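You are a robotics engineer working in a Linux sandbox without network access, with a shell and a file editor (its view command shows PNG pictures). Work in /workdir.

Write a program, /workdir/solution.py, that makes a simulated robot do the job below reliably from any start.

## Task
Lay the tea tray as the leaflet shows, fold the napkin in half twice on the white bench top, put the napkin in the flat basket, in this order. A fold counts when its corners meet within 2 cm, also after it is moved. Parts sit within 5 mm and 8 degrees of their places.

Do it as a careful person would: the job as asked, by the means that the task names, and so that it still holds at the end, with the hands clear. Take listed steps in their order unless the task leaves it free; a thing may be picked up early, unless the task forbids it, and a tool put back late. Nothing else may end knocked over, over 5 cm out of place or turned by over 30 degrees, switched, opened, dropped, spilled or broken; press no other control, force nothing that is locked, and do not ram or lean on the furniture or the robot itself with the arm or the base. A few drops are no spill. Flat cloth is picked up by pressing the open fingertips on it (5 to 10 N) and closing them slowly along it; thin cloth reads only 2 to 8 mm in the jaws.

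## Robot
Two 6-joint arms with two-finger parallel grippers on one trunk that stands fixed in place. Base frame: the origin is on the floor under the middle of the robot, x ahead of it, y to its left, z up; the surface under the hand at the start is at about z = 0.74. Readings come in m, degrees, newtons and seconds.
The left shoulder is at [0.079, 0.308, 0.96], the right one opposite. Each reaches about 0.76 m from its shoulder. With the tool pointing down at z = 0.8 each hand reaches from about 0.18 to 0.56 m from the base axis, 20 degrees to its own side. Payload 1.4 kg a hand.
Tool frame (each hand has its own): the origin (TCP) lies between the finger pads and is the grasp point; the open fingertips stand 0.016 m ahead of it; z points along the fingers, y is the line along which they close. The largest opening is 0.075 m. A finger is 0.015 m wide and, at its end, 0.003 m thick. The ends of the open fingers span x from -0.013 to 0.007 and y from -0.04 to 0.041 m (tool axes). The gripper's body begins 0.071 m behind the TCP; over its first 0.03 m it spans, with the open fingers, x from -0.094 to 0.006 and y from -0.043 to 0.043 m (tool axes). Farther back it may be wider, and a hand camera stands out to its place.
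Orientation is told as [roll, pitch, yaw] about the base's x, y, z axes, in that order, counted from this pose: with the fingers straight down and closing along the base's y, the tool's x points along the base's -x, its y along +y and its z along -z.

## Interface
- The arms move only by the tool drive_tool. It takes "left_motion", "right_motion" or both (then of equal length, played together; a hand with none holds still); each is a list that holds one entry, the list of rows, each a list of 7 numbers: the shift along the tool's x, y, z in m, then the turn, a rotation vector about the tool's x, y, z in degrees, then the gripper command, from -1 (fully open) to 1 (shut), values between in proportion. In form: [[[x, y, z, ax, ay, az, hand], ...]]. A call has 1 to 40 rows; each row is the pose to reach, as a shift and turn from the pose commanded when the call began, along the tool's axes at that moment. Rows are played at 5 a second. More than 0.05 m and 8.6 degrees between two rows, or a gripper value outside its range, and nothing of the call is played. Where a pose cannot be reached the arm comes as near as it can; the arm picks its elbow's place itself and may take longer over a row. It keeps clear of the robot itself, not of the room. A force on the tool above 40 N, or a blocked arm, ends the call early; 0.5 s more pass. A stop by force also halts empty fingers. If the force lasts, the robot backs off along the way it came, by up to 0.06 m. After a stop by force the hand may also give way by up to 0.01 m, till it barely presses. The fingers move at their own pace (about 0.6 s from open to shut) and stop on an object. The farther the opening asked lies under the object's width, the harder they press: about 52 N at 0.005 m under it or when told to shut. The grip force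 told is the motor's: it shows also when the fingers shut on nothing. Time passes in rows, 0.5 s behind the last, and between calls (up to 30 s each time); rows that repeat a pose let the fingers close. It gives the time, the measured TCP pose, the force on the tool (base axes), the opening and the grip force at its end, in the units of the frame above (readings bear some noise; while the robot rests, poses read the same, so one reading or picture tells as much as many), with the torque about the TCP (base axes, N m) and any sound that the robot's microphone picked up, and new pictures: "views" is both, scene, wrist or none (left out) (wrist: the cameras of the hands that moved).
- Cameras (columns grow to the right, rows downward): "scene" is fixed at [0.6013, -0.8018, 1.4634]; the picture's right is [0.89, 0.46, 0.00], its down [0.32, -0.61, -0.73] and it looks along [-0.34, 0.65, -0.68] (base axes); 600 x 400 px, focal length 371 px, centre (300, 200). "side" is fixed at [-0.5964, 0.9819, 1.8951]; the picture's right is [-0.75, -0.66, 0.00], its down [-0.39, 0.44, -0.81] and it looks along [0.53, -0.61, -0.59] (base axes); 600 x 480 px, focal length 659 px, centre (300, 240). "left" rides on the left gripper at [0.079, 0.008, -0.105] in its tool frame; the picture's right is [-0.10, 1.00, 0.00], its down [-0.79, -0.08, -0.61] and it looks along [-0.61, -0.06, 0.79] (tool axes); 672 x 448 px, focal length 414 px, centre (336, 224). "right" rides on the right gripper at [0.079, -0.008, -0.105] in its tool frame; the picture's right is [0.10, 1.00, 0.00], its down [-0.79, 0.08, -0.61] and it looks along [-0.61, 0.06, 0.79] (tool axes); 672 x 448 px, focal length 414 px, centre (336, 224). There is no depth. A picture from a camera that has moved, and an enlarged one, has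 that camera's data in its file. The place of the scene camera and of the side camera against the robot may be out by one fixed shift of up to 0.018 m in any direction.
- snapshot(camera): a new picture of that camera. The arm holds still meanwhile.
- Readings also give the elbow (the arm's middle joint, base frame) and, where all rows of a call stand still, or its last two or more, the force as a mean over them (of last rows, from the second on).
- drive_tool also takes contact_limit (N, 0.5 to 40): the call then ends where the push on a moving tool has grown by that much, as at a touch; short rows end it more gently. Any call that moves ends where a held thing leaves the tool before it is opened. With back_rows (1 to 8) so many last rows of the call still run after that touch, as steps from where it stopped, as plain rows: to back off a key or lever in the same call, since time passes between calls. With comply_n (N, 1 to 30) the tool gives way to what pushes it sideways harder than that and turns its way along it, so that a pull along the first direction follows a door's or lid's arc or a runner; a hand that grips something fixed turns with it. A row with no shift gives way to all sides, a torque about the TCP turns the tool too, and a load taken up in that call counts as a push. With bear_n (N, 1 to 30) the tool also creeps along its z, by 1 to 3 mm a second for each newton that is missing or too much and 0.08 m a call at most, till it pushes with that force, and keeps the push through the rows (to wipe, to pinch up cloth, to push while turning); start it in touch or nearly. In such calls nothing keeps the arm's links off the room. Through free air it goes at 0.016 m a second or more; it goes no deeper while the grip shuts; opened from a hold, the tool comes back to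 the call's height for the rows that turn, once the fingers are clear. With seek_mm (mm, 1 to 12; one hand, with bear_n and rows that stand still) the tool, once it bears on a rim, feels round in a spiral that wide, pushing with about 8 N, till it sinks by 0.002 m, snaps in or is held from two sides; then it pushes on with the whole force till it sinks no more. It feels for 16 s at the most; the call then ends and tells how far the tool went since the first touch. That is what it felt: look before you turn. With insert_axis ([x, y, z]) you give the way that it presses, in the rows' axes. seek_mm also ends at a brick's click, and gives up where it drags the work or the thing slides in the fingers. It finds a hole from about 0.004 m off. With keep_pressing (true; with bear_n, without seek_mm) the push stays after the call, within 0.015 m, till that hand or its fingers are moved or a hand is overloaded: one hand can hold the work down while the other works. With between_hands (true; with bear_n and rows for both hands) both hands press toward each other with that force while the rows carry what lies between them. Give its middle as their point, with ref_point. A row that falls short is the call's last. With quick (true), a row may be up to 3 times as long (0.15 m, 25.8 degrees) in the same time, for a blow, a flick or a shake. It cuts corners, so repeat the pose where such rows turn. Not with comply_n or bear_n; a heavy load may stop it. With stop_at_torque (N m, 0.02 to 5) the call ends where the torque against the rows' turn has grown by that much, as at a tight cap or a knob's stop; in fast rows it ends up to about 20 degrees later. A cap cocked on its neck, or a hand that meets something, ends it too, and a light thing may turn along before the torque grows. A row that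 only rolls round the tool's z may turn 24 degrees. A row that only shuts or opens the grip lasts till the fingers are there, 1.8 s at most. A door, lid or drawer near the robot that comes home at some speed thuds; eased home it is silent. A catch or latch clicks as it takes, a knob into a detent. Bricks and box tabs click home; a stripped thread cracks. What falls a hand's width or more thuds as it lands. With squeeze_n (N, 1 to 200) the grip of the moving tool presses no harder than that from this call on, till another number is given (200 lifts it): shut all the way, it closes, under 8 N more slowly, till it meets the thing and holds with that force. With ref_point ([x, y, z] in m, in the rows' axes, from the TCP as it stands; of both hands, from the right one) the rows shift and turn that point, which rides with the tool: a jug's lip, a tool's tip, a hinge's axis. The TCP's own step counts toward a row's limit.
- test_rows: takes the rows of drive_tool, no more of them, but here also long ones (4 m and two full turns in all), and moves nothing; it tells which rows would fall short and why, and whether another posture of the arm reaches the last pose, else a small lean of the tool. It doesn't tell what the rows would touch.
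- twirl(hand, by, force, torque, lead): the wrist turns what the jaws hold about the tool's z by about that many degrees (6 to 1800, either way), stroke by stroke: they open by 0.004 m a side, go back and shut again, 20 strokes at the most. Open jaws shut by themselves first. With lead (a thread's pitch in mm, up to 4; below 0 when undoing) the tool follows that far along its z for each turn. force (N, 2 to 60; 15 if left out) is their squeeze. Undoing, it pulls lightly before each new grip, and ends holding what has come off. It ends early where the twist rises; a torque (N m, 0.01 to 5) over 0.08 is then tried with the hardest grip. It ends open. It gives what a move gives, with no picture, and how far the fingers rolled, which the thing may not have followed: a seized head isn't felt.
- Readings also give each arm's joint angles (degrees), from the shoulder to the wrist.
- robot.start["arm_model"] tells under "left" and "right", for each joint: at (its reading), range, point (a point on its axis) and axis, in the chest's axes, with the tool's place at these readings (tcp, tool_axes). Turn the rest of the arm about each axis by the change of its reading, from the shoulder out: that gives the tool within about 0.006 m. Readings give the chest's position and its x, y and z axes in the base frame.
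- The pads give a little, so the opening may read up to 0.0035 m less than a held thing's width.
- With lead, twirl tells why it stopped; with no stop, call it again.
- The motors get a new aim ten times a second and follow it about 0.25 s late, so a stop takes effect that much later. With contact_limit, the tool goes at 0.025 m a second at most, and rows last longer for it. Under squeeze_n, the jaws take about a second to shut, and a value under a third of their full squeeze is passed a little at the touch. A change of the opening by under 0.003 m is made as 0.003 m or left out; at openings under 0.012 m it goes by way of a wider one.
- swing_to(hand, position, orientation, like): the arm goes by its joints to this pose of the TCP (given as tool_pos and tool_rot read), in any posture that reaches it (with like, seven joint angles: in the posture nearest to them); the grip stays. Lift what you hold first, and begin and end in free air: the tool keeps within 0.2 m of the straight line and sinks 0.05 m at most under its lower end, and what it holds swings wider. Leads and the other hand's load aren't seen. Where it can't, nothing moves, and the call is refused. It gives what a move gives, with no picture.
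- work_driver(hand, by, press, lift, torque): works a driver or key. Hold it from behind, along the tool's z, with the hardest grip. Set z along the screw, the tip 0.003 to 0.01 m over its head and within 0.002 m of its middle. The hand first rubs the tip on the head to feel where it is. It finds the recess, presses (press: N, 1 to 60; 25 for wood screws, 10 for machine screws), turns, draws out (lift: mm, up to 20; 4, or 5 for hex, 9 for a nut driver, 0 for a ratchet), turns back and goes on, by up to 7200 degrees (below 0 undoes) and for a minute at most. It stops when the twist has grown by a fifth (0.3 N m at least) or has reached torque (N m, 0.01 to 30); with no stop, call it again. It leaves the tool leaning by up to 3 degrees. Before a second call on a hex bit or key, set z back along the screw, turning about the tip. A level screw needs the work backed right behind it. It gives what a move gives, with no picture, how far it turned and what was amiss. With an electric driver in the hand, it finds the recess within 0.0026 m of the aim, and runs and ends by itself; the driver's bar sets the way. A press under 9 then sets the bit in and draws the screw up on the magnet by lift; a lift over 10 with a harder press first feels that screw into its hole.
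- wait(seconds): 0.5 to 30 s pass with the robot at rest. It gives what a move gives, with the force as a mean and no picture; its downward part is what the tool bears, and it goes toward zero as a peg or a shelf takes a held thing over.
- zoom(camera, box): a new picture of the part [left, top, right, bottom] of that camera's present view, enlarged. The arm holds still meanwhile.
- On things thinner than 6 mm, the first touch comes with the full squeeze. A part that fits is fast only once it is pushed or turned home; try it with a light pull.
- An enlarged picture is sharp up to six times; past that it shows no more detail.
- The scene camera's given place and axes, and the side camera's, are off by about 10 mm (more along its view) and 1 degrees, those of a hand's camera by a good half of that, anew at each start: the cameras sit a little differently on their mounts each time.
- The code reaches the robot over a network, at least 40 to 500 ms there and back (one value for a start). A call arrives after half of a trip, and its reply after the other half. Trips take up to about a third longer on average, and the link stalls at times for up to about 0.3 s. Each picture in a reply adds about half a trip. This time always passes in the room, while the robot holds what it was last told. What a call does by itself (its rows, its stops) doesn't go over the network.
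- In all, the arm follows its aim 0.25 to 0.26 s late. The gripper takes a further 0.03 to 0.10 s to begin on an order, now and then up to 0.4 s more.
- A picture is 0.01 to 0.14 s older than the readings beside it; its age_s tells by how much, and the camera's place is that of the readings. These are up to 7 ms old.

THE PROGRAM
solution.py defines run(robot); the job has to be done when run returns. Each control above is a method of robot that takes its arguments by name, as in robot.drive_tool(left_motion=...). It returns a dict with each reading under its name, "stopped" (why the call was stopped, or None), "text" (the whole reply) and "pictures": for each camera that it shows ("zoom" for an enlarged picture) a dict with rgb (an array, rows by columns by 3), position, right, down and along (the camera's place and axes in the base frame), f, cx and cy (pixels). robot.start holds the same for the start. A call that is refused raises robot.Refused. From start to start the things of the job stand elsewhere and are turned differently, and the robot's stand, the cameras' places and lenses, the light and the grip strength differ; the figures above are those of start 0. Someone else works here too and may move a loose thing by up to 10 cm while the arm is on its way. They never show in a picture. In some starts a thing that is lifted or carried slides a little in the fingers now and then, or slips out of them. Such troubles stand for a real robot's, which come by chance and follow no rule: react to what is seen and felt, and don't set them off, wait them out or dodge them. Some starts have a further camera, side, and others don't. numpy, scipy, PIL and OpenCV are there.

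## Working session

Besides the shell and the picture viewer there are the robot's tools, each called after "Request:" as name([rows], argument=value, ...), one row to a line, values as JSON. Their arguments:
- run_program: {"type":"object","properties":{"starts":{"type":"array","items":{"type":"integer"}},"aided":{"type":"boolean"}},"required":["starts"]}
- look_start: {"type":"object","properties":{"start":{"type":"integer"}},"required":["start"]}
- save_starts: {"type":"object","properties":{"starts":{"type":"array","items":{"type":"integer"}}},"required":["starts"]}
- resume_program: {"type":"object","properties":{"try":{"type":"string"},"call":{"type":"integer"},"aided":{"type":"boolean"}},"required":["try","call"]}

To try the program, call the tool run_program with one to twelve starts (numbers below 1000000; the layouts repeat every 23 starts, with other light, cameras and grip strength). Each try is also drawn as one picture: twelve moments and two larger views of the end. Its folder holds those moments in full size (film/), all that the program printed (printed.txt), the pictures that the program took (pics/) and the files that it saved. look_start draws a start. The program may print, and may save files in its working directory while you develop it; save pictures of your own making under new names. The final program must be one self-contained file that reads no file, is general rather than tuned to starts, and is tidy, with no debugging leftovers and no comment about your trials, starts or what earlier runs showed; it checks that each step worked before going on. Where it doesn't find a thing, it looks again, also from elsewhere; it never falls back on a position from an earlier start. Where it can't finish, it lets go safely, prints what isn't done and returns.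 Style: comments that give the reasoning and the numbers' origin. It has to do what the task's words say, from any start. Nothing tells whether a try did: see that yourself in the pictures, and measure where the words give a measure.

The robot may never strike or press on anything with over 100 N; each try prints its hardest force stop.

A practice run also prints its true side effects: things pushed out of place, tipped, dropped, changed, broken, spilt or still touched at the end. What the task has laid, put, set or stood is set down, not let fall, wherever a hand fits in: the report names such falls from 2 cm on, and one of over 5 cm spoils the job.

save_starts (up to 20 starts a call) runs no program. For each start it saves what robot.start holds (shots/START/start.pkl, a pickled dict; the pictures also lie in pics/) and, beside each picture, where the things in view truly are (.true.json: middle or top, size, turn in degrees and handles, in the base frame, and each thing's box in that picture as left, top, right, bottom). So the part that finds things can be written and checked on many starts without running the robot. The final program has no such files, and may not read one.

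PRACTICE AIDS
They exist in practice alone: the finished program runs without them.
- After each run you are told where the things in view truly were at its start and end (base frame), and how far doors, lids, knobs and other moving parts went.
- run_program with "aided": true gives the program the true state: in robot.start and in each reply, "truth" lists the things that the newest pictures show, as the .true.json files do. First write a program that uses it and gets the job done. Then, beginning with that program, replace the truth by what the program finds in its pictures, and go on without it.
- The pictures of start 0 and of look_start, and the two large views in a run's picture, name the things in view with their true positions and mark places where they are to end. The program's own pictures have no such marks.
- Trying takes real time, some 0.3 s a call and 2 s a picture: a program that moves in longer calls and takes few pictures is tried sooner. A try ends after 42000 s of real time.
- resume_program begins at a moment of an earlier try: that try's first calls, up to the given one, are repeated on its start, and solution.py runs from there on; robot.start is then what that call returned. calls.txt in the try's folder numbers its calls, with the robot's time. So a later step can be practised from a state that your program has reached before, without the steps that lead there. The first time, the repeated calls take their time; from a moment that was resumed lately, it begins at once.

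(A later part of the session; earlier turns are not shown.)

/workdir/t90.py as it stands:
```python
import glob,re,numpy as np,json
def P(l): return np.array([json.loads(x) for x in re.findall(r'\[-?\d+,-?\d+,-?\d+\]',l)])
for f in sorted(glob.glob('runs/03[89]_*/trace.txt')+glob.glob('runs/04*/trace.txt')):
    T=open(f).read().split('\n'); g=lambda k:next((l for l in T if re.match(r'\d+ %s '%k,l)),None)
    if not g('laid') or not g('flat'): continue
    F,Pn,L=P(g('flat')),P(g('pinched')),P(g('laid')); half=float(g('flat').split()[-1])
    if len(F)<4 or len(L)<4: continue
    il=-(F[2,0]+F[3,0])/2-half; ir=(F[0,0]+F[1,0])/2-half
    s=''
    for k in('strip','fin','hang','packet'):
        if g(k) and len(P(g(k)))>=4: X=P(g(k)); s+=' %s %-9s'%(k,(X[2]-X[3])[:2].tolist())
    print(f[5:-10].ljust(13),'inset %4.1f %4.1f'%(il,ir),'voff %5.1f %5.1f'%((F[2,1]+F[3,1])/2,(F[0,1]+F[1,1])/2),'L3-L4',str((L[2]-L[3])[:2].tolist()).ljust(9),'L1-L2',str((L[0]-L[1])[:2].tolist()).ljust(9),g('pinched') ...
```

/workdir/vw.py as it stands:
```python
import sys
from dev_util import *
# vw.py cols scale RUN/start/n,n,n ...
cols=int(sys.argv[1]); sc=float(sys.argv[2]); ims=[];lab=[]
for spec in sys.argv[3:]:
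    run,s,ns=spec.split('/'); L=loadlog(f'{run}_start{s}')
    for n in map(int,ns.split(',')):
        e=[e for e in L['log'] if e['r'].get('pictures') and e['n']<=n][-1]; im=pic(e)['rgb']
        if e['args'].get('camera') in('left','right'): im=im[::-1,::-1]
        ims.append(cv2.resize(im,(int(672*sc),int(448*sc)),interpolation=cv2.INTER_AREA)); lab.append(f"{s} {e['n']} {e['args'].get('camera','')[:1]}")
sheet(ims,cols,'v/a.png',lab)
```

```bash
cd /workdir; for d in runs/043_start*; do echo "== $d"; grep -E "VARIANT|laid|PRINT|Trying" $d/trace.txt | cut -c1-100; awk '/ packet /{f=1} f' $d/trace.txt | grep -vE "CLOTH|unmoved|slow| entry .* 7[0-9]\.[0-9] |LANDMARK" | cut -c1-150; done
```

```text
== runs/043_start100
2 VARIANT 0 1 35 0.075 10 10 40
29 laid [321,140,1] [310,144,1] [6,155,1] [21,152,2] 2.0 2.0 
81 packet [-5,-1,-2] [-3,-1,-2] [-6,3,-1] [14,-1,4] at [20,155,3] MAX 20 75.1 75.1 155
81 cost 2.8 pin [-90.,30.] tilt 0
97 down [-5,-2,-2] [-3,0,-2] [-5,2,-1] [14,0,4] at [18,157,3] MAX 19 69.8 75.1 
97 pin force [-0.8,0.6,7.5]
98 low [-6,-1,-2] [-4,0,-2] [-6,3,-1] [15,-2,4] at [19,157,3] MAX 22 69.8 11.3 
101 gripped [-6,-1,-2] [-3,0,-2] [-6,3,-1] [15,-2,4] at [18,156,3] MAX 21 70.0 2.7 
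102 STOP refused: row 1 steps farther than a row can; nothing moved
102 GAVE UP a hand was stopped at the napkin ['run2729', 'run2785', 'take_packet2772', 'move2139']
== runs/043_start101
2 VARIANT 1 1 35 0.075 6 16 40
30 laid [306,155,1] [307,151,1] [4,153,1] [5,147,2] 1.8 1.8 
80 packet [0,-3,-1] [-4,-4,-1] [0,7,-1] [3,0,2] at [15,157,2] MAX 11 75.0 74.7 152
80 cost 0.2 pin [-90.,30.] tilt 0
95 down [0,-3,-1] [-4,-3,-1] [1,7,-1] [4,-1,2] at [14,158,2] MAX 11 69.9 74.7 
95 pin force [2.6,-0.8,6.6]
96 low [0,-3,-1] [-4,-4,-1] [0,8,-1] [4,-1,2] at [15,158,2] MAX 12 69.9 12.2 
99 gripped [0,-3,-1] [-4,-4,-1] [0,8,-1] [4,-1,2] at [16,159,2] MAX 12 69.9 2.5 
104 in [-1,-1,-1] [-5,-3,-1] [-2,6,-1] [9,-1,2] at [47,147,2] MAX 14 75.0 2.3 
108 done [-1,-2,-1] [-5,-3,-1] [-3,6,-1] [8,-1,2] at [31,145,2] MAX 13 75.0 40.0 
112 packet [-1,-2,-1] [-5,-3,-1] [-3,6,-1] [8,-2,2] at [21,156,2] MAX 13 75.0 75.0 152
112 cost 0.2 pin [-90.,30.] tilt 0
125 down [-1,-1,-1] [-5,-3,-1] [-2,6,0] [8,-2,2] at [22,156,2] MAX 13 69.9 75.0 
125 pin force [0.4,-1.5,6.8]
126 low [0,-1,-1] [-5,-3,-1] [-2,6,0] [7,-2,2] at [22,156,2] MAX 12 69.9 12.2 
129 gripped [-1,-2,-1] [-5,-3,-1] [-2,7,-1] [8,-2,2] at [23,156,2] MAX 13 69.9 2.8 
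134 in [-2,-1,-1] [-5,-3,-1] [-1,5,-1] [9,-2,2] at [59,147,2] MAX 14 75.0 2.8 
138 done [-2,-1,-1] [-6,-2,-1] [-1,5,-1] [10,-3,2] at [52,153,2] MAX 16 75.0 39.8 
142 packet [-2,-1,-1] [-6,-2,-1] [-2,5,-1] [10,-2,2] at [22,156,2] MAX 16 75.0 75.0 160
142 cost 0.3 pin [-90.,30.] tilt 0
155 down [-2,-1,-1] [-6,-3,-1] [-1,6,-1] [10,-2,2] at [23,155,2] MAX 16 69.9 75.0 
155 pin force [-1.9,3.1,6.7]
156 low [-2,-1,-1] [-6,-3,-1] [-1,6,-1] [10,-2,2] at [23,155,2] MAX 16 69.9 12.2 
159 gripped [-3,-1,-1] [-6,-3,-1] [-1,6,-1] [10,-2,2] at [24,155,2] MAX 17 69.9 3.2 
160 STOP refused: row 1 steps farther than a row can; nothing moved
160 GAVE UP a hand was stopped at the napkin ['run2729', 'run2785', 'take_packet2772', 'move2139']
== runs/043_start102
2 VARIANT 2 0 35 0.064 -30 12 40
31 laid [306,155,2] [301,153,1] [-1,155,1] [3,151,2] 1.8 1.8 
86 packet [5,-1,-1] [0,-2,-1] [-5,6,-1] [0,-3,2] at [10,159,2] MAX 13 74.7 75.0 151
86 cost 2.8 pin [-90.,30.] tilt 0
99 low [5,-1,-1] [0,-3,-1] [-5,7,-1] [1,-2,2] at [11,162,2] MAX 13 74.7 12.0 
102 gripped [5,-1,-1] [-1,-3,-1] [-6,7,-1] [2,-3,2] at [11,161,2] MAX 13 74.7 0.0 
105 in [5,-1,-1] [-1,-3,-1] [-6,7,-1] [2,-3,2] at [11,161,2] MAX 13 74.7 0.0 
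109 done [5,-1,-1] [-1,-3,-1] [-6,7,-1] [2,-3,2] at [11,161,2] MAX 13 74.7 39.9 
112 packet [5,-1,-1] [-1,-3,-1] [-6,7,-1] [2,-3,2] at [14,161,2] MAX 13 74.7 75.0 150
112 cost 2.6 pin [-90.,30.] tilt 0
125 low [5,-1,-1] [-1,-3,-1] [-6,7,-1] [2,-3,2] at [14,161,2] MAX 13 74.7 12.0 
128 gripped [5,-2,-1] [0,-2,-1] [-5,7,-1] [1,-3,2] at [14,163,2] MAX 13 74.7 0.0 
131 in [5,-2,-1] [-1,-2,-1] [-6,7,-1] [1,-3,2] at [14,163,2] MAX 14 74.7 0.0 
135 done [5,-2,-1] [-1,-2,-1] [-6,7,-1] [1,-3,2] at [14,163,2] MAX 14 74.7 39.9 
138 packet [5,-2,-1] [-1,-2,-1] [-6,7,-1] [1,-3,2] at [13,160,2] MAX 14 74.7 75.0 149
138 cost 2.5 pin [-90.,30.] tilt 0
149 low [5,-2,-1] [0,-2,-1] [-6,7,-1] [1,-3,2] at [13,160,2] MAX 13 74.7 12.0 
152 gripped [4,-2,-1] [-1,-4,-1] [-5,8,-1] [2,-2,2] at [13,161,2] MAX 13 74.7 1.8 
157 in [-3,-5,-1] [-4,0,-1] [7,8,-1] [0,-2,2] at [62,80,6] MAX 16 74.7 1.8 
160 basket [-3,-5,-1] [-4,-1,-1] [7,9,-1] [0,-3,2] at [62,80,6] MAX 16 74.7 74.7 
== runs/043_start103
2 VARIANT 3 1 48 0.064 13 14 40
30 laid [309,149,2] [307,148,1] [5,154,1] [7,148,2] 2.0 2.0 
82 packet [5,-3,-1] [-3,0,-1] [-6,5,0] [4,-2,2] at [5,150,2] MAX 13 74.9 74.9 150
82 cost 4.8 pin [-90.,30.] tilt 0
93 entry [4,-3,-1] [-3,0,-1] [-5,5,0] [5,-2,2] at [2,156,2] MAX 12 69.8 64.0 
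97 down [4,-4,-1] [-3,0,-1] [-5,5,0] [5,-2,2] at [2,156,2] MAX 12 69.8 64.0 
97 pin force [0.3,1.2,7.6]
98 low [4,-4,-1] [-3,0,-1] [-5,5,0] [5,-1,2] at [2,156,2] MAX 12 69.8 12.1 
101 gripped [2,-4,-1] [-5,-1,-1] [-7,6,0] [10,-1,2] at [5,157,2] MAX 18 69.8 1.6 
106 in [0,-3,-1] [-7,-1,-1] [-8,5,0] [15,-1,2] at [26,145,2] MAX 24 74.9 1.6 
110 done [1,-4,-1] [-6,-3,-1] [-8,6,0] [12,1,2] at [28,150,2] MAX 20 74.9 39.8 
113 packet [1,-4,-1] [-6,-2,-1] [-7,7,0] [12,0,2] at [15,160,2] MAX 20 74.9 74.9 156
113 cost 5.6 pin [-90.,30.] tilt 0
124 entry [1,-4,-1] [-6,-2,-1] [-7,7,0] [12,0,2] at [15,160,2] MAX 20 69.8 64.0 
127 down [1,-5,-1] [-6,-3,-1] [-7,7,0] [12,0,2] at [16,159,2] MAX 20 69.8 64.0 
127 pin force [-0.6,-0.1,5.9]
128 low [1,-5,-1] [-6,-3,-1] [-7,7,0] [12,0,2] at [16,159,2] MAX 20 69.8 12.9 
131 gripped [0,-5,-1] [-7,-3,-1] [-7,7,0] [14,1,2] at [17,160,2] MAX 21 69.8 2.3 
136 in [-1,-3,-1] [-8,-2,-1] [-10,6,0] [19,-1,2] at [54,153,2] MAX 29 74.9 2.3 
140 done [-1,-5,-1] [-8,-2,-1] [-10,7,0] [19,-1,2] at [47,159,2] MAX 29 74.9 39.8 
144 packet [0,-5,-1] [-8,-3,-1] [-10,6,0] [19,1,2] at [18,153,2] MAX 29 74.9 74.5 151
144 cost 5.7 pin [-90.,30.] tilt 0
155 entry [-1,-4,-1] [-9,-2,-1] [-10,6,0] [19,0,2] at [14,159,2] MAX 30 69.8 63.6 
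158 down [-1,-4,-1] [-9,-2,-1] [-10,7,0] [19,-1,2] at [14,159,2] MAX 29 69.8 63.6 
158 pin force [-0.2,0.4,6.7]
159 low [-1,-4,-1] [-9,-2,-1] [-10,7,0] [19,-1,2] at [14,159,2] MAX 29 69.8 12.1 
162 gripped [-1,-4,-1] [-9,-2,-1] [-10,7,0] [19,-1,2] at [14,159,2] MAX 29 69.8 2.0 
169 in [-4,5,-1] [-2,9,0] [6,10,0] [1,-23,1] at [66,74,6] MAX 33 74.9 2.0 
172 basket [-4,5,-1] [-2,9,0] [6,9,0] [1,-23,1] at [66,75,6] MAX 32 74.9 74.9 
== runs/043_start104
2 VARIANT 0 1 35 0.075 10 10 40
30 laid [308,149,2] [308,146,1] [5,153,1] [8,150,2] 1.8 1.8 
86 packet [4,0,-1] [0,0,0] [-5,4,0] [2,-4,1] at [11,156,2] MAX 10 75.1 75.1 149
86 cost 2.6 pin [-90.,30.] tilt 0
100 down [4,0,-1] [0,0,0] [-5,4,0] [2,-4,2] at [11,159,2] MAX 10 69.8 75.1 
100 pin force [-1.1,2.5,6.3]
101 low [3,0,-1] [0,0,0] [-5,3,0] [2,-3,2] at [11,159,2] MAX 10 69.8 11.5 
104 gripped [3,0,-1] [-1,0,0] [-6,4,0] [4,-3,2] at [11,159,2] MAX 12 70.0 1.8 
109 in [-2,0,-1] [-5,1,0] [-1,3,0] [8,-4,1] at [46,155,2] MAX 13 75.1 1.6 
113 done [-1,1,-1] [-5,0,0] [-2,3,0] [7,-4,1] at [44,160,2] MAX 13 75.1 39.4 
117 packet [-1,1,-1] [-5,0,0] [-2,3,0] [7,-4,1] at [23,156,2] MAX 13 75.1 74.5 150
117 cost 2.6 pin [-90.,30.] tilt 0
132 down [-1,1,-1] [-5,1,0] [-1,2,0] [7,-4,1] at [23,155,2] MAX 12 69.8 74.5 
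132 pin force [1.3,-0.6,7.1]
133 low [-1,1,-1] [-5,0,0] [-1,2,0] [7,-3,2] at [23,156,2] MAX 13 69.8 12.2 
136 gripped [-1,0,-1] [-5,1,0] [-2,2,0] [8,-4,2] at [25,155,2] MAX 14 70.0 2.5 
141 in [-1,1,-1] [-6,2,0] [-1,2,0] [8,-5,1] at [71,157,2] MAX 15 75.1 2.5 
145 done [-2,1,-1] [-7,2,0] [0,2,0] [9,-6,2] at [70,163,2] MAX 17 75.1 40.1 
149 packet [-2,1,-1] [-7,1,0] [-1,2,0] [10,-4,2] at [23,154,2] MAX 17 75.1 75.1 159
149 cost 2.8 pin [-90.,30.] tilt 0
164 down [-3,1,-1] [-7,1,0] [-1,2,0] [10,-4,2] at [22,154,2] MAX 18 69.8 75.1 
164 pin force [1.3,-0.2,7.2]
165 low [-3,1,-1] [-7,1,0] [-1,2,0] [10,-4,2] at [22,154,2] MAX 18 69.8 12.1 
168 gripped [-3,3,-1] [-8,3,-1] [1,3,0] [10,-9,2] at [22,152,2] MAX 21 69.8 3.1 
169 STOP refused: row 1 steps farther than a row can; nothing moved
169 GAVE UP a hand was stopped at the napkin ['run2729', 'run2785', 'take_packet2772', 'move2139']
== runs/043_start106
2 VARIANT 1 1 35 0.075 6 16 40
31 laid [299,150,2] [297,148,1] [-6,151,1] [-3,145,2] 1.7 2.0 
87 packet [1,0,-2] [-1,1,-1] [-4,4,1] [4,-5,2] at [10,155,3] MAX 11 74.9 74.9 151
87 cost 0.2 pin [-90.,30.] tilt 0
103 down [1,0,-2] [-2,1,-1] [-4,3,1] [4,-5,2] at [10,155,3] MAX 11 70.0 74.9 
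103 pin force [-1.4,1.1,6.7]
104 low [1,0,-2] [-2,1,-1] [-3,4,1] [4,-5,2] at [10,156,3] MAX 11 70.0 10.2 
107 gripped [0,0,-2] [-1,1,-1] [-4,3,1] [5,-5,2] at [11,156,3] MAX 11 70.0 2.6 
108 STOP refused: row 1 steps farther than a row can; nothing moved
108 GAVE UP a hand was stopped at the napkin ['run2729', 'run2785', 'take_packet2772', 'move2139']
== runs/043_start107
2 VARIANT 2 0 35 0.064 -30 12 40
31 laid [303,153,2] [300,147,1] [-2,159,1] [0,152,2] 1.8 1.9 
80 packet [11,-1,-1] [-5,-4,-1] [-7,5,-1] [2,-1,2] at [0,158,2] MAX 19 74.9 75.0 157
80 cost 1.1 pin [-90.,30.] tilt 0
92 low [11,-1,-1] [-5,-4,-1] [-8,6,-1] [2,-1,2] at [-1,158,2] MAX 20 74.9 11.9 
95 gripped [12,-1,-1] [-5,-5,-1] [-8,6,-1] [1,-1,2] at [-1,155,2] MAX 20 74.9 1.8 
98 in [11,1,-1] [-4,-5,-1] [-8,5,-1] [1,-1,2] at [26,141,2] MAX 19 74.9 1.8 
102 done [12,-1,-1] [-5,-4,-1] [-8,6,-1] [1,-1,2] at [24,151,2] MAX 20 74.9 40.5 
108 packet [12,-1,-1] [-5,-4,-1] [-7,6,-1] [1,-1,2] at [4,160,2] MAX 20 74.9 75.0 148
108 cost 0.6 pin [-90.,30.] tilt 0
120 low [12,-1,-1] [-5,-4,-1] [-7,6,-1] [1,-1,2] at [4,160,2] MAX 20 74.9 12.1 
123 gripped [11,-1,-1] [-5,-4,-1] [-8,6,-1] [2,0,2] at [3,160,2] MAX 20 74.9 2.5 
126 in [12,-2,-1] [-5,-4,-1] [-8,7,-1] [1,-1,2] at [44,160,2] MAX 21 74.9 2.4 
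130 done [11,-2,-1] [-5,-4,-1] [-8,7,-1] [1,-1,2] at [40,166,2] MAX 21 74.9 40.3 
134 packet [11,-2,-1] [-5,-4,-1] [-8,7,-1] [2,-1,2] at [10,159,2] MAX 21 74.9 75.0 153
134 cost 1.0 pin [-90.,30.] tilt 0
146 low [12,-2,-1] [-5,-4,-1] [-8,6,-1] [2,-1,2] at [9,159,2] MAX 21 74.9 12.2 
149 gripped [11,-1,-1] [-5,-4,-1] [-7,6,-1] [1,-1,2] at [9,159,2] MAX 20 74.9 2.6 
154 in [-1,-11,-1] [-4,5,-1] [7,7,-1] [-2,-1,2] at [84,63,6] MAX 19 74.9 2.5 
157 basket [-2,-10,-1] [-4,5,-1] [8,7,-1] [-2,-1,2] at [85,63,6] MAX 19 74.9 75.0 
== runs/043_start108
2 VARIANT 3 1 48 0.064 13 14 40
29 laid [313,151,2] [310,149,1] [7,157,1] [11,154,2] 1.9 1.8 
92 packet [2,-3,-1] [-1,-1,0] [-4,6,0] [4,-2,2] at [8,156,2] MAX 11 74.8 74.7 149
92 cost 6.3 pin [-90.,30.] tilt -10
102 entry [2,-3,-1] [-1,-1,0] [-4,6,0] [4,-2,2] at [7,160,2] MAX 11 69.8 63.7 
106 down [2,-3,-1] [-1,-1,0] [-4,6,0] [3,-2,2] at [8,160,2] MAX 10 69.7 63.7 
106 pin force [1.9,-0.5,8.1]
107 low [2,-3,-1] [-1,-1,0] [-4,6,0] [3,-2,2] at [8,160,2] MAX 10 69.7 12.6 
110 gripped [2,-3,-1] [-2,-2,0] [-5,7,0] [5,-2,2] at [8,159,2] MAX 12 69.7 2.1 
115 in [1,-1,-1] [-2,1,0] [-6,2,0] [8,-3,2] at [26,128,2] MAX 15 74.8 1.9 
119 done [1,-2,-2] [-2,0,-1] [-6,4,1] [7,-2,2] at [23,135,3] MAX 14 74.8 40.1 
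123 packet [1,-3,-2] [-2,1,-1] [-5,5,1] [6,-3,2] at [21,156,3] MAX 14 74.8 75.0 148
123 cost 7.4 pin [-90.,30.] tilt -10
135 entry [1,-3,-2] [-2,0,-1] [-5,6,1] [7,-3,2] at [21,156,3] MAX 15 69.8 64.0 
139 down [1,-2,-2] [-2,0,-1] [-5,5,1] [6,-3,2] at [21,156,3] MAX 14 69.7 64.0 
139 pin force [0.4,-0.4,7.1]
140 low [1,-2,-2] [-2,0,-1] [-5,5,1] [6,-3,2] at [21,156,3] MAX 14 69.8 10.4 
143 gripped [1,-2,-2] [-2,0,-1] [-6,5,1] [7,-3,2] at [21,156,3] MAX 15 69.8 2.7 
144 STOP refused: row 1 steps farther than a row can; nothing moved
144 GAVE UP a hand was stopped at the napkin ['run2729', 'run2785', 'take_packet2772', 'move2139']
== runs/043_start109
2 VARIANT 0 1 35 0.075 10 10 40
30 laid [304,148,2] [304,146,1] [1,159,1] [4,153,2] 1.9 1.9 
80 packet [2,-3,-1] [-4,-1,0] [-4,6,0] [5,-2,1] at [8,156,2] MAX 11 74.9 74.6 151
80 cost 1.0 pin [-90.,30.] tilt 0
92 down [2,-3,-1] [-4,-1,-1] [-3,6,0] [5,-2,1] at [9,161,2] MAX 11 70.1 74.6 
92 pin force [0.1,1.3,7.6]
93 low [2,-3,-1] [-4,-1,-1] [-3,6,0] [5,-2,1] at [10,160,2] MAX 11 70.1 12.2 
96 gripped [1,-4,-1] [-5,-1,-1] [-4,6,0] [7,-1,2] at [11,161,2] MAX 13 70.1 2.2 
101 in [-3,-1,-1] [-9,1,0] [0,3,0] [11,-3,2] at [53,160,2] MAX 20 74.9 2.2 
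105 done [-3,-1,-1] [-8,1,0] [0,4,0] [11,-4,2] at [50,166,2] MAX 20 74.9 40.3 
109 packet [-3,-2,-1] [-9,0,0] [0,4,0] [12,-2,2] at [18,155,2] MAX 20 74.9 74.9 157
109 cost 1.0 pin [-90.,30.] tilt 0
124 down [-2,-2,-1] [-9,0,0] [0,4,0] [11,-3,2] at [19,156,2] MAX 20 70.1 74.9 
124 pin force [-1.1,0.8,6.4]
125 low [-2,-2,-1] [-9,0,0] [0,4,0] [11,-3,2] at [19,156,2] MAX 20 70.1 12.5 
128 gripped [-3,-2,-1] [-9,0,0] [0,4,0] [12,-2,2] at [19,156,2] MAX 20 70.1 2.6 
133 in [-3,1,-1] [-10,2,0] [1,3,0] [13,-5,2] at [61,152,2] MAX 24 74.9 2.6 
137 done [-5,0,-1] [-12,2,0] [2,2,0] [15,-5,2] at [59,160,2] MAX 28 74.9 39.6 
141 packet [-5,0,-1] [-12,1,0] [2,3,0] [15,-4,2] at [20,155,2] MAX 28 74.9 74.4 165
141 cost 1.0 pin [-90.,30.] tilt 0
154 down [-6,0,-1] [-12,1,0] [2,3,0] [15,-4,2] at [20,155,2] MAX 27 70.1 74.4 
154 pin force [-2.6,3.9,6.2]
155 low [-6,0,-1] [-12,1,0] [3,3,0] [15,-4,2] at [20,155,2] MAX 28 70.1 11.5 
158 gripped [-5,2,-1] [-12,3,0] [3,4,0] [14,-9,2] at [21,153,2] MAX 29 69.8 2.6 
165 in [3,6,-2] [3,13,-1] [3,-5,0] [-9,-14,2] at [74,64,7] MAX 29 74.9 2.6 
168 basket [3,7,-1] [3,14,0] [3,-5,0] [-9,-15,2] at [75,62,6] MAX 31 74.9 74.9 
== runs/043_start111
2 VARIANT 1 1 35 0.075 6 16 40
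30 laid [307,151,2] [306,149,1] [3,156,1] [6,154,2] 1.9 1.9 
85 packet [9,3,-1] [-1,2,-1] [-7,2,-1] [0,-6,2] at [8,154,2] MAX 15 74.9 74.4 150
85 cost 0.2 pin [-90.,30.] tilt 0
99 down [9,3,-1] [-1,2,-1] [-7,2,-1] [0,-6,2] at [8,156,2] MAX 15 69.8 74.4 
99 pin force [-0.3,1.5,6.8]
100 low [8,3,-1] [-2,2,-1] [-7,2,-1] [1,-6,2] at [8,156,2] MAX 15 70.1 10.3 
103 gripped [7,4,-1] [-2,2,-1] [-7,0,0] [2,-6,1] at [9,155,2] MAX 14 70.1 2.4 
108 in [2,4,-1] [-8,4,-1] [-1,-1,0] [7,-8,2] at [52,157,2] MAX 19 74.9 2.2 
112 done [2,4,-1] [-7,4,-1] [-2,0,0] [6,-8,2] at [49,162,2] MAX 18 74.9 40.1 
116 packet [2,5,-1] [-8,3,-1] [-2,0,0] [7,-7,2] at [18,152,2] MAX 18 74.9 74.9 156
116 cost 0.2 pin [-90.,30.] tilt 0
131 down [2,5,-2] [-7,3,-1] [-2,0,1] [7,-7,2] at [19,152,3] MAX 17 69.8 74.9 
131 pin force [-1.,2.,5.9]
132 low [2,5,-2] [-7,3,-1] [-2,0,1] [7,-7,2] at [19,152,3] MAX 17 70.1 11.8 
135 gripped [2,4,-2] [-7,3,-1] [-2,0,1] [7,-7,1] at [19,152,3] MAX 17 70.1 2.9 
140 in [2,6,-1] [-8,6,-1] [-1,-3,1] [8,-10,2] at [58,146,2] MAX 22 74.9 2.9 
144 done [-1,6,-2] [-10,5,-1] [1,-1,1] [10,-9,2] at [53,153,3] MAX 24 74.9 39.8 
148 packet [-2,6,-2] [-11,4,-1] [1,-1,1] [11,-8,2] at [20,152,3] MAX 24 74.9 74.9 164
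148 cost 1.4 pin [-90.,30.] tilt 0
162 down [-1,6,-2] [-11,4,-1] [2,-2,1] [11,-9,2] at [20,152,3] MAX 25 69.8 74.9 
162 pin force [-1.1,1.5,6.]
163 low [-1,6,-2] [-11,4,-1] [2,-2,1] [11,-9,2] at [20,152,3] MAX 25 70.1 11.8 
166 gripped [-2,6,-2] [-10,4,-1] [1,-1,1] [11,-9,2] at [21,152,3] MAX 24 69.8 2.9 
173 in [5,5,-2] [5,12,-1] [0,-4,0] [-10,-13,2] at [73,61,7] MAX 29 74.9 2.9 
176 basket [5,6,-2] [5,13,-1] [0,-5,0] [-9,-14,2] at [73,61,7] MAX 30 74.9 74.9 
== runs/043_start112
2 VARIANT 2 0 35 0.064 -30 12 40
37 laid [303,149,2] [300,149,1] [-3,157,1] [2,153,2] 2.1 1.9 
89 packet [-1,1,-1] [0,4,-1] [-3,3,0] [4,-7,2] at [13,153,2] MAX 12 74.8 75.0 152
89 cost 0.6 pin [-90.,30.] tilt 0
101 low [-1,0,-1] [-1,4,-1] [-3,3,0] [5,-7,3] at [12,154,2] MAX 12 74.8 12.0 
104 gripped [0,2,-2] [-1,3,-1] [-4,2,-1] [6,-7,3] at [9,145,3] MAX 13 74.8 2.3 
107 in [-1,2,-2] [-1,4,-1] [-4,2,-1] [7,-8,3] at [43,143,3] MAX 14 74.8 2.1 
111 done [0,2,-2] [-1,3,-1] [-5,3,-1] [7,-7,3] at [37,149,3] MAX 15 74.8 39.9 
115 packet [0,2,-2] [-1,3,-1] [-5,3,-1] [6,-7,3] at [18,154,3] MAX 15 74.8 75.0 153
115 cost 0.6 pin [-90.,30.] tilt 0
127 low [0,1,-2] [-1,4,-1] [-5,3,-1] [6,-8,3] at [16,157,3] MAX 15 74.8 12.0 
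130 gripped [0,2,-2] [-1,3,-1] [-5,3,-1] [6,-8,3] at [16,155,3] MAX 15 74.8 2.5 
133 in [0,2,-1] [-1,3,0] [-6,2,0] [6,-8,2] at [53,149,2] MAX 15 74.8 2.5 
137 done [0,2,-2] [0,3,-1] [-5,2,-1] [6,-7,3] at [49,155,3] MAX 14 74.8 39.9 
141 packet [0,2,-2] [-1,3,-1] [-5,2,-1] [6,-7,3] at [18,154,3] MAX 14 74.8 75.0 155
141 cost 0.6 pin [-90.,30.] tilt 0
153 low [0,2,-2] [-1,4,-1] [-5,2,-1] [6,-7,3] at [18,154,3] MAX 14 74.8 12.0 
156 gripped [0,2,-2] [-1,4,-1] [-6,2,-1] [7,-8,3] at [18,154,3] MAX 16 74.8 2.7 
161 in [3,3,-2] [3,1,0] [1,6,0] [-7,-11,3] at [71,64,7] MAX 19 74.8 2.7 
164 basket [2,3,-2] [3,2,0] [2,5,0] [-6,-11,3] at [72,64,7] MAX 18 74.8 74.5 
== runs/043_start21
2 VARIANT 3 1 48 0.064 13 14 40
27 laid [304,154,2] [302,152,1] [-1,155,1] [3,150,2] 2.0 1.8 
81 packet [2,-1,-1] [-3,-1,-1] [-4,4,1] [4,-1,2] at [8,157,2] MAX 9 75.0 75.0 149
81 cost 0.4 pin [-90.,30.] tilt 0
96 down [2,-2,-1] [-4,-2,-1] [-3,5,0] [5,-1,1] at [7,160,2] MAX 9 70.0 64.0 
96 pin force [-0.2,2.2,6.5]
97 low [2,-2,-1] [-4,-2,-1] [-3,4,0] [6,-1,2] at [8,160,2] MAX 10 70.0 10.3 
100 gripped [1,-2,-1] [-5,-2,-1] [-4,5,0] [7,0,2] at [8,160,2] MAX 12 70.0 2.0 
105 in [-1,-2,-1] [-6,-1,-1] [-5,5,0] [12,-2,3] at [52,163,2] MAX 19 75.0 2.0 
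109 done [-2,-3,-1] [-6,-2,-1] [-5,5,0] [12,0,3] at [47,168,2] MAX 17 75.0 40.0 
113 packet [-1,-3,-1] [-5,-3,-1] [-5,5,0] [12,1,3] at [16,158,2] MAX 17 75.0 75.0 153
113 cost 3.1 pin [-90.,30.] tilt 0
127 down [-1,-2,-1] [-6,-3,-1] [-6,4,0] [12,1,3] at [15,160,2] MAX 18 70.0 64.0 
127 pin force [-1.6,1.4,5.6]
128 low [-1,-2,-1] [-6,-3,-1] [-6,4,0] [12,1,3] at [15,160,2] MAX 18 70.0 12.0 
131 gripped [-1,-2,-1] [-6,-3,-1] [-5,4,0] [12,1,3] at [15,160,2] MAX 18 70.0 2.2 
132 STOP refused: row 1 steps farther than a row can; nothing moved
132 GAVE UP a hand was stopped at the napkin ['run2729', 'run2785', 'take_packet2772', 'move2139']
```

```bash
cd /workdir
python3 t90.py | grep 043; for s in 100 107 111; do echo == $s; awk '/ packet /{exit} {print}' runs/043_start$s/trace.txt | grep -vE "unmoved" | cut -c1-150; done; python3 vw.py 3 0.8 043/100/34,36,81 043/107/36,80,82
```

```text
043_start100  inset 25.0 35.5 voff  -0.5  -3.0 L3-L4 [-15, 3]  L1-L2 [11, -4]  ['2.0', '2.0']  strip [-15, 3]  fin [-14, 7]  hang [-9, 14]  packet [-20, 4] 
043_start101  inset 28.0 32.5 voff  -2.5   0.0 L3-L4 [-1, 6]   L1-L2 [-1, 4]   ['1.8', '1.8']  strip [-1, 5]   fin [-6, 4]   hang [-3, 10]  packet [-3, 7]  
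043_start102  inset 29.5 27.0 voff  -2.5   1.0 L3-L4 [-4, 4]   L1-L2 [5, 2]    ['1.8', '1.8']  strip [-5, 4]   fin [-9, 10]  hang [0, 16]   packet [-5, 9]  
043_start103  inset 23.0 35.5 voff  -2.5  -3.0 L3-L4 [-2, 6]   L1-L2 [2, 1]    ['2.0', '2.0']  strip [-3, 6]   fin [-8, 8]   hang [-5, 13]  packet [-10, 7] 
043_start104  inset 24.5 31.5 voff  -1.5   1.0 L3-L4 [-3, 3]   L1-L2 [0, 3]    ['1.8', '1.8']  strip [-3, 4]   fin [-6, 6]   hang [-3, 10]  packet [-7, 8]  
043_start106  inset 33.5 28.5 voff  -1.0  -2.0 L3-L4 [-3, 6]   L1-L2 [2, 2]    ['1.7', '1.7']  strip [-3, 6]   fin [-9, 7]   hang [-6, 12]  packet [-8, 9]  
043_start107  inset 36.0 23.5 voff  -3.0  -2.0 L3-L4 [-2, 7]   L1-L2 [3, 6]    ['1.8', '2.0']  strip [-2, 7]   fin [-8, 7]   hang [-3, 11]  packet [-9, 6]  
043_start108  inset 27.5 33.0 voff  -0.5   3.0 L3-L4 [-4, 3]   L1-L2 [3, 2]    ['1.9', '1.8']  strip [-5, 3]   fin [-8, 6]   hang [-5, 11]  packet [-8, 8]  
043_start109  inset 32.5 31.5 voff  -0.5   1.5 L3-L4 [-3, 6]   L1-L2 [0, 2]    ['1.9', '1.9']  strip [-4, 5]   fin [-7, 6]   hang [-3, 12]  packet [-9, 8]  
043_start111  inset 28.5 32.0 voff   0.0   3.0 L3-L4 [-3, 2]   L1-L2 [1, 2]    ['1.9', '1.9']  strip [-3, 3]   fin [-8, 5]   hang [-3, 10]  packet [-7, 8]  
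043_start112  inset 31.0 30.0 voff   1.0   0.0 L3-L4 [-5, 4]   L1-L2 [3, 0]    ['2.1', '1.9']  strip [-5, 3]   fin [-8, 6]   hang [-3, 11]  packet [-7, 10] 
043_start21   inset 30.0 30.0 voff  -1.5  -3.0 L3-L4 [-4, 5]   L1-L2 [2, 2]    ['2.0', '1.8']  strip [-4, 5]   fin [-8, 8]   hang [-7, 12]  packet [-8, 5]  
== 100
2 VARIANT 0 1 35 0.075 10 10 40
9 CLOTH [0.308,0.314] [0.383,0.004,0.74] -1 1.0
9 flat [160,149,1] [153,-155,1] [-150,-152,2] [-142,151,1] 75.1 75.1 121
9 SHEET [0.3,0.107,0.74] 8 15.5
22 slow 2.2 2.0
24 pinched [177,110,1] [152,-132,1] [-151,-124,1] [-124,127,1] 2.0 2.0 
29 laid [321,140,1] [310,144,1] [6,155,1] [21,152,2] 2.0 2.0 
36 CLOTH [0.15,0.313] [0.403,-0.036,0.74] 5 1.0
36 SHEET [0.32,0.021,0.74] 32 4.7
36 strip [312,142,1] [301,147,1] [-2,145,1] [13,142,2] 75.1 75.1 
47 slow 2.0
51 fin [309,143,1] [298,147,1] [4,150,31] [18,143,26] 75.1 2.0 
57 corner [309,143,1] [298,147,1] [5,150,31] [19,143,25] seen [5,149,27] off 7
61 slow 2.2
63 hang [67,168,45] [14,146,50] [8,152,311] [17,138,305] 2.2 2.0 
65 over [-6,159,40] [-68,137,47] [-69,151,317] [-62,139,308] 2.2 2.0 
66 drawn [22,161,1] [23,161,1] [34,152,253] [41,139,244] 2.2 2.0 
67 apex [19,164,1] [22,164,2] [137,151,158] [145,139,150] 2.2 2.0 
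69 lower [23,164,1] [25,165,2] [59,151,103] [70,139,96] seen [24,158,0] off 5
70 down [-7,1,-16] [-5,1,-15] [0,4,18] [12,-6,13] at [28,163,17] MAX 35 2.2 2.0 
73 low [-6,4,-11] [-4,4,-10] [-1,0,13] [11,-9,8] at [26,158,12] MAX 27 2.2 20.0 
81 CLOTH [0.161,0.161] [0.438,-0.004,0.74] 26 1.0
== 107
2 VARIANT 2 0 35 0.064 -30 12 40
9 CLOTH [0.314,0.319] [0.479,0.036,0.74] -2 1.0
9 flat [147,150,1] [142,-154,1] [-160,-155,2] [-154,149,1] 75.0 75.0 121
9 SHEET [0.3,0.06,0.74] 40 33.6
23 slow 26.7 26.9
24 slow 1.8 2.1
26 pinched [146,129,1] [142,-128,1] [-161,-131,2] [-155,124,1] 1.8 2.0 
31 laid [303,153,2] [300,147,1] [-2,159,1] [0,152,2] 1.8 1.9 
38 CLOTH [0.153,0.308] [0.461,-0.002,0.74] 39 0.97
38 SHEET [0.32,0.058,0.74] 32 4.9
38 strip [304,156,2] [303,150,1] [1,157,1] [3,150,2] 75.0 75.0 
49 slow 2.0
51 fin [298,156,2] [298,149,1] [2,160,30] [10,153,35] 75.0 1.8 
57 corner [298,156,2] [298,149,1] [2,160,30] [10,154,36] seen [3,152,35] off 6
60 slow 2.1
62 hang [28,137,25] [2,118,31] [14,161,306] [17,150,308] 2.0 1.8 
64 over [-49,132,25] [-70,118,31] [-69,161,307] [-66,149,310] 2.0 1.8 
65 drawn [12,148,1] [-6,149,1] [32,162,242] [35,150,244] 2.0 1.8 
66 apex [11,149,1] [-7,147,4] [134,161,146] [137,149,148] 2.0 1.8 
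68 lower [11,149,1] [-6,147,4] [58,158,91] [61,147,95] seen [-2,146,0] off 4
69 down [9,-2,-11] [-7,-3,-8] [-5,7,5] [3,-2,13] at [1,151,12] MAX 24 2.0 1.8 
72 low [10,1,-7] [-6,-1,-4] [-6,5,2] [2,-5,9] at [-1,145,8] MAX 17 2.0 19.6 
80 CLOTH [0.156,0.168] [0.419,0.029,0.74] 31 1.0
== 111
2 VARIANT 1 1 35 0.075 6 16 40
9 CLOTH [0.308,0.314] [0.446,-0.061,0.74] -5 1.0
9 flat [155,155,1] [151,-149,1] [-151,-152,2] [-148,152,1] 74.9 74.9 121
9 SHEET [0.3,0.081,0.74] 8 12.4
22 slow 7.4 8.2
23 slow 2.2 1.9
25 pinched [160,129,1] [146,-129,1] [-157,-114,2] [-142,139,1] 1.9 1.9 
30 laid [307,151,2] [306,149,1] [3,156,1] [6,154,2] 1.9 1.9 
37 CLOTH [0.155,0.307] [0.403,-0.059,0.74] 6 1.0
37 SHEET [0.32,0.006,0.74] 32 1.9
37 strip [300,158,2] [299,156,1] [-4,150,1] [-1,147,2] 74.9 74.9 
50 slow 1.9
54 fin [295,156,2] [294,154,1] [3,163,41] [11,158,44] 74.9 1.9 
61 corner [295,156,2] [294,154,1] [3,163,41] [11,157,44] seen [4,159,39] off 4
65 slow 2.2
67 hang [40,141,31] [24,141,34] [8,153,311] [11,143,311] 2.2 1.9 
69 over [-31,139,32] [-48,142,34] [-68,152,316] [-65,143,315] 2.2 1.9 
70 drawn [-8,131,1] [-19,132,1] [33,153,249] [36,144,249] 2.2 1.9 
71 apex [-9,134,1] [-19,132,3] [136,155,155] [139,146,155] 2.2 1.9 
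75 lower [-2,136,1] [-12,135,2] [43,144,98] [46,136,98] seen [-10,131,0] off 5
76 down [5,1,-16] [-4,0,-15] [-1,3,15] [1,-4,16] at [-8,135,17] MAX 31 2.2 1.9 
79 low [7,4,-10] [-3,4,-9] [-3,0,9] [0,-8,9] at [-9,130,11] MAX 23 2.2 19.9 
85 CLOTH [0.16,0.154] [0.404,-0.011,0.74] 32 1.0
```

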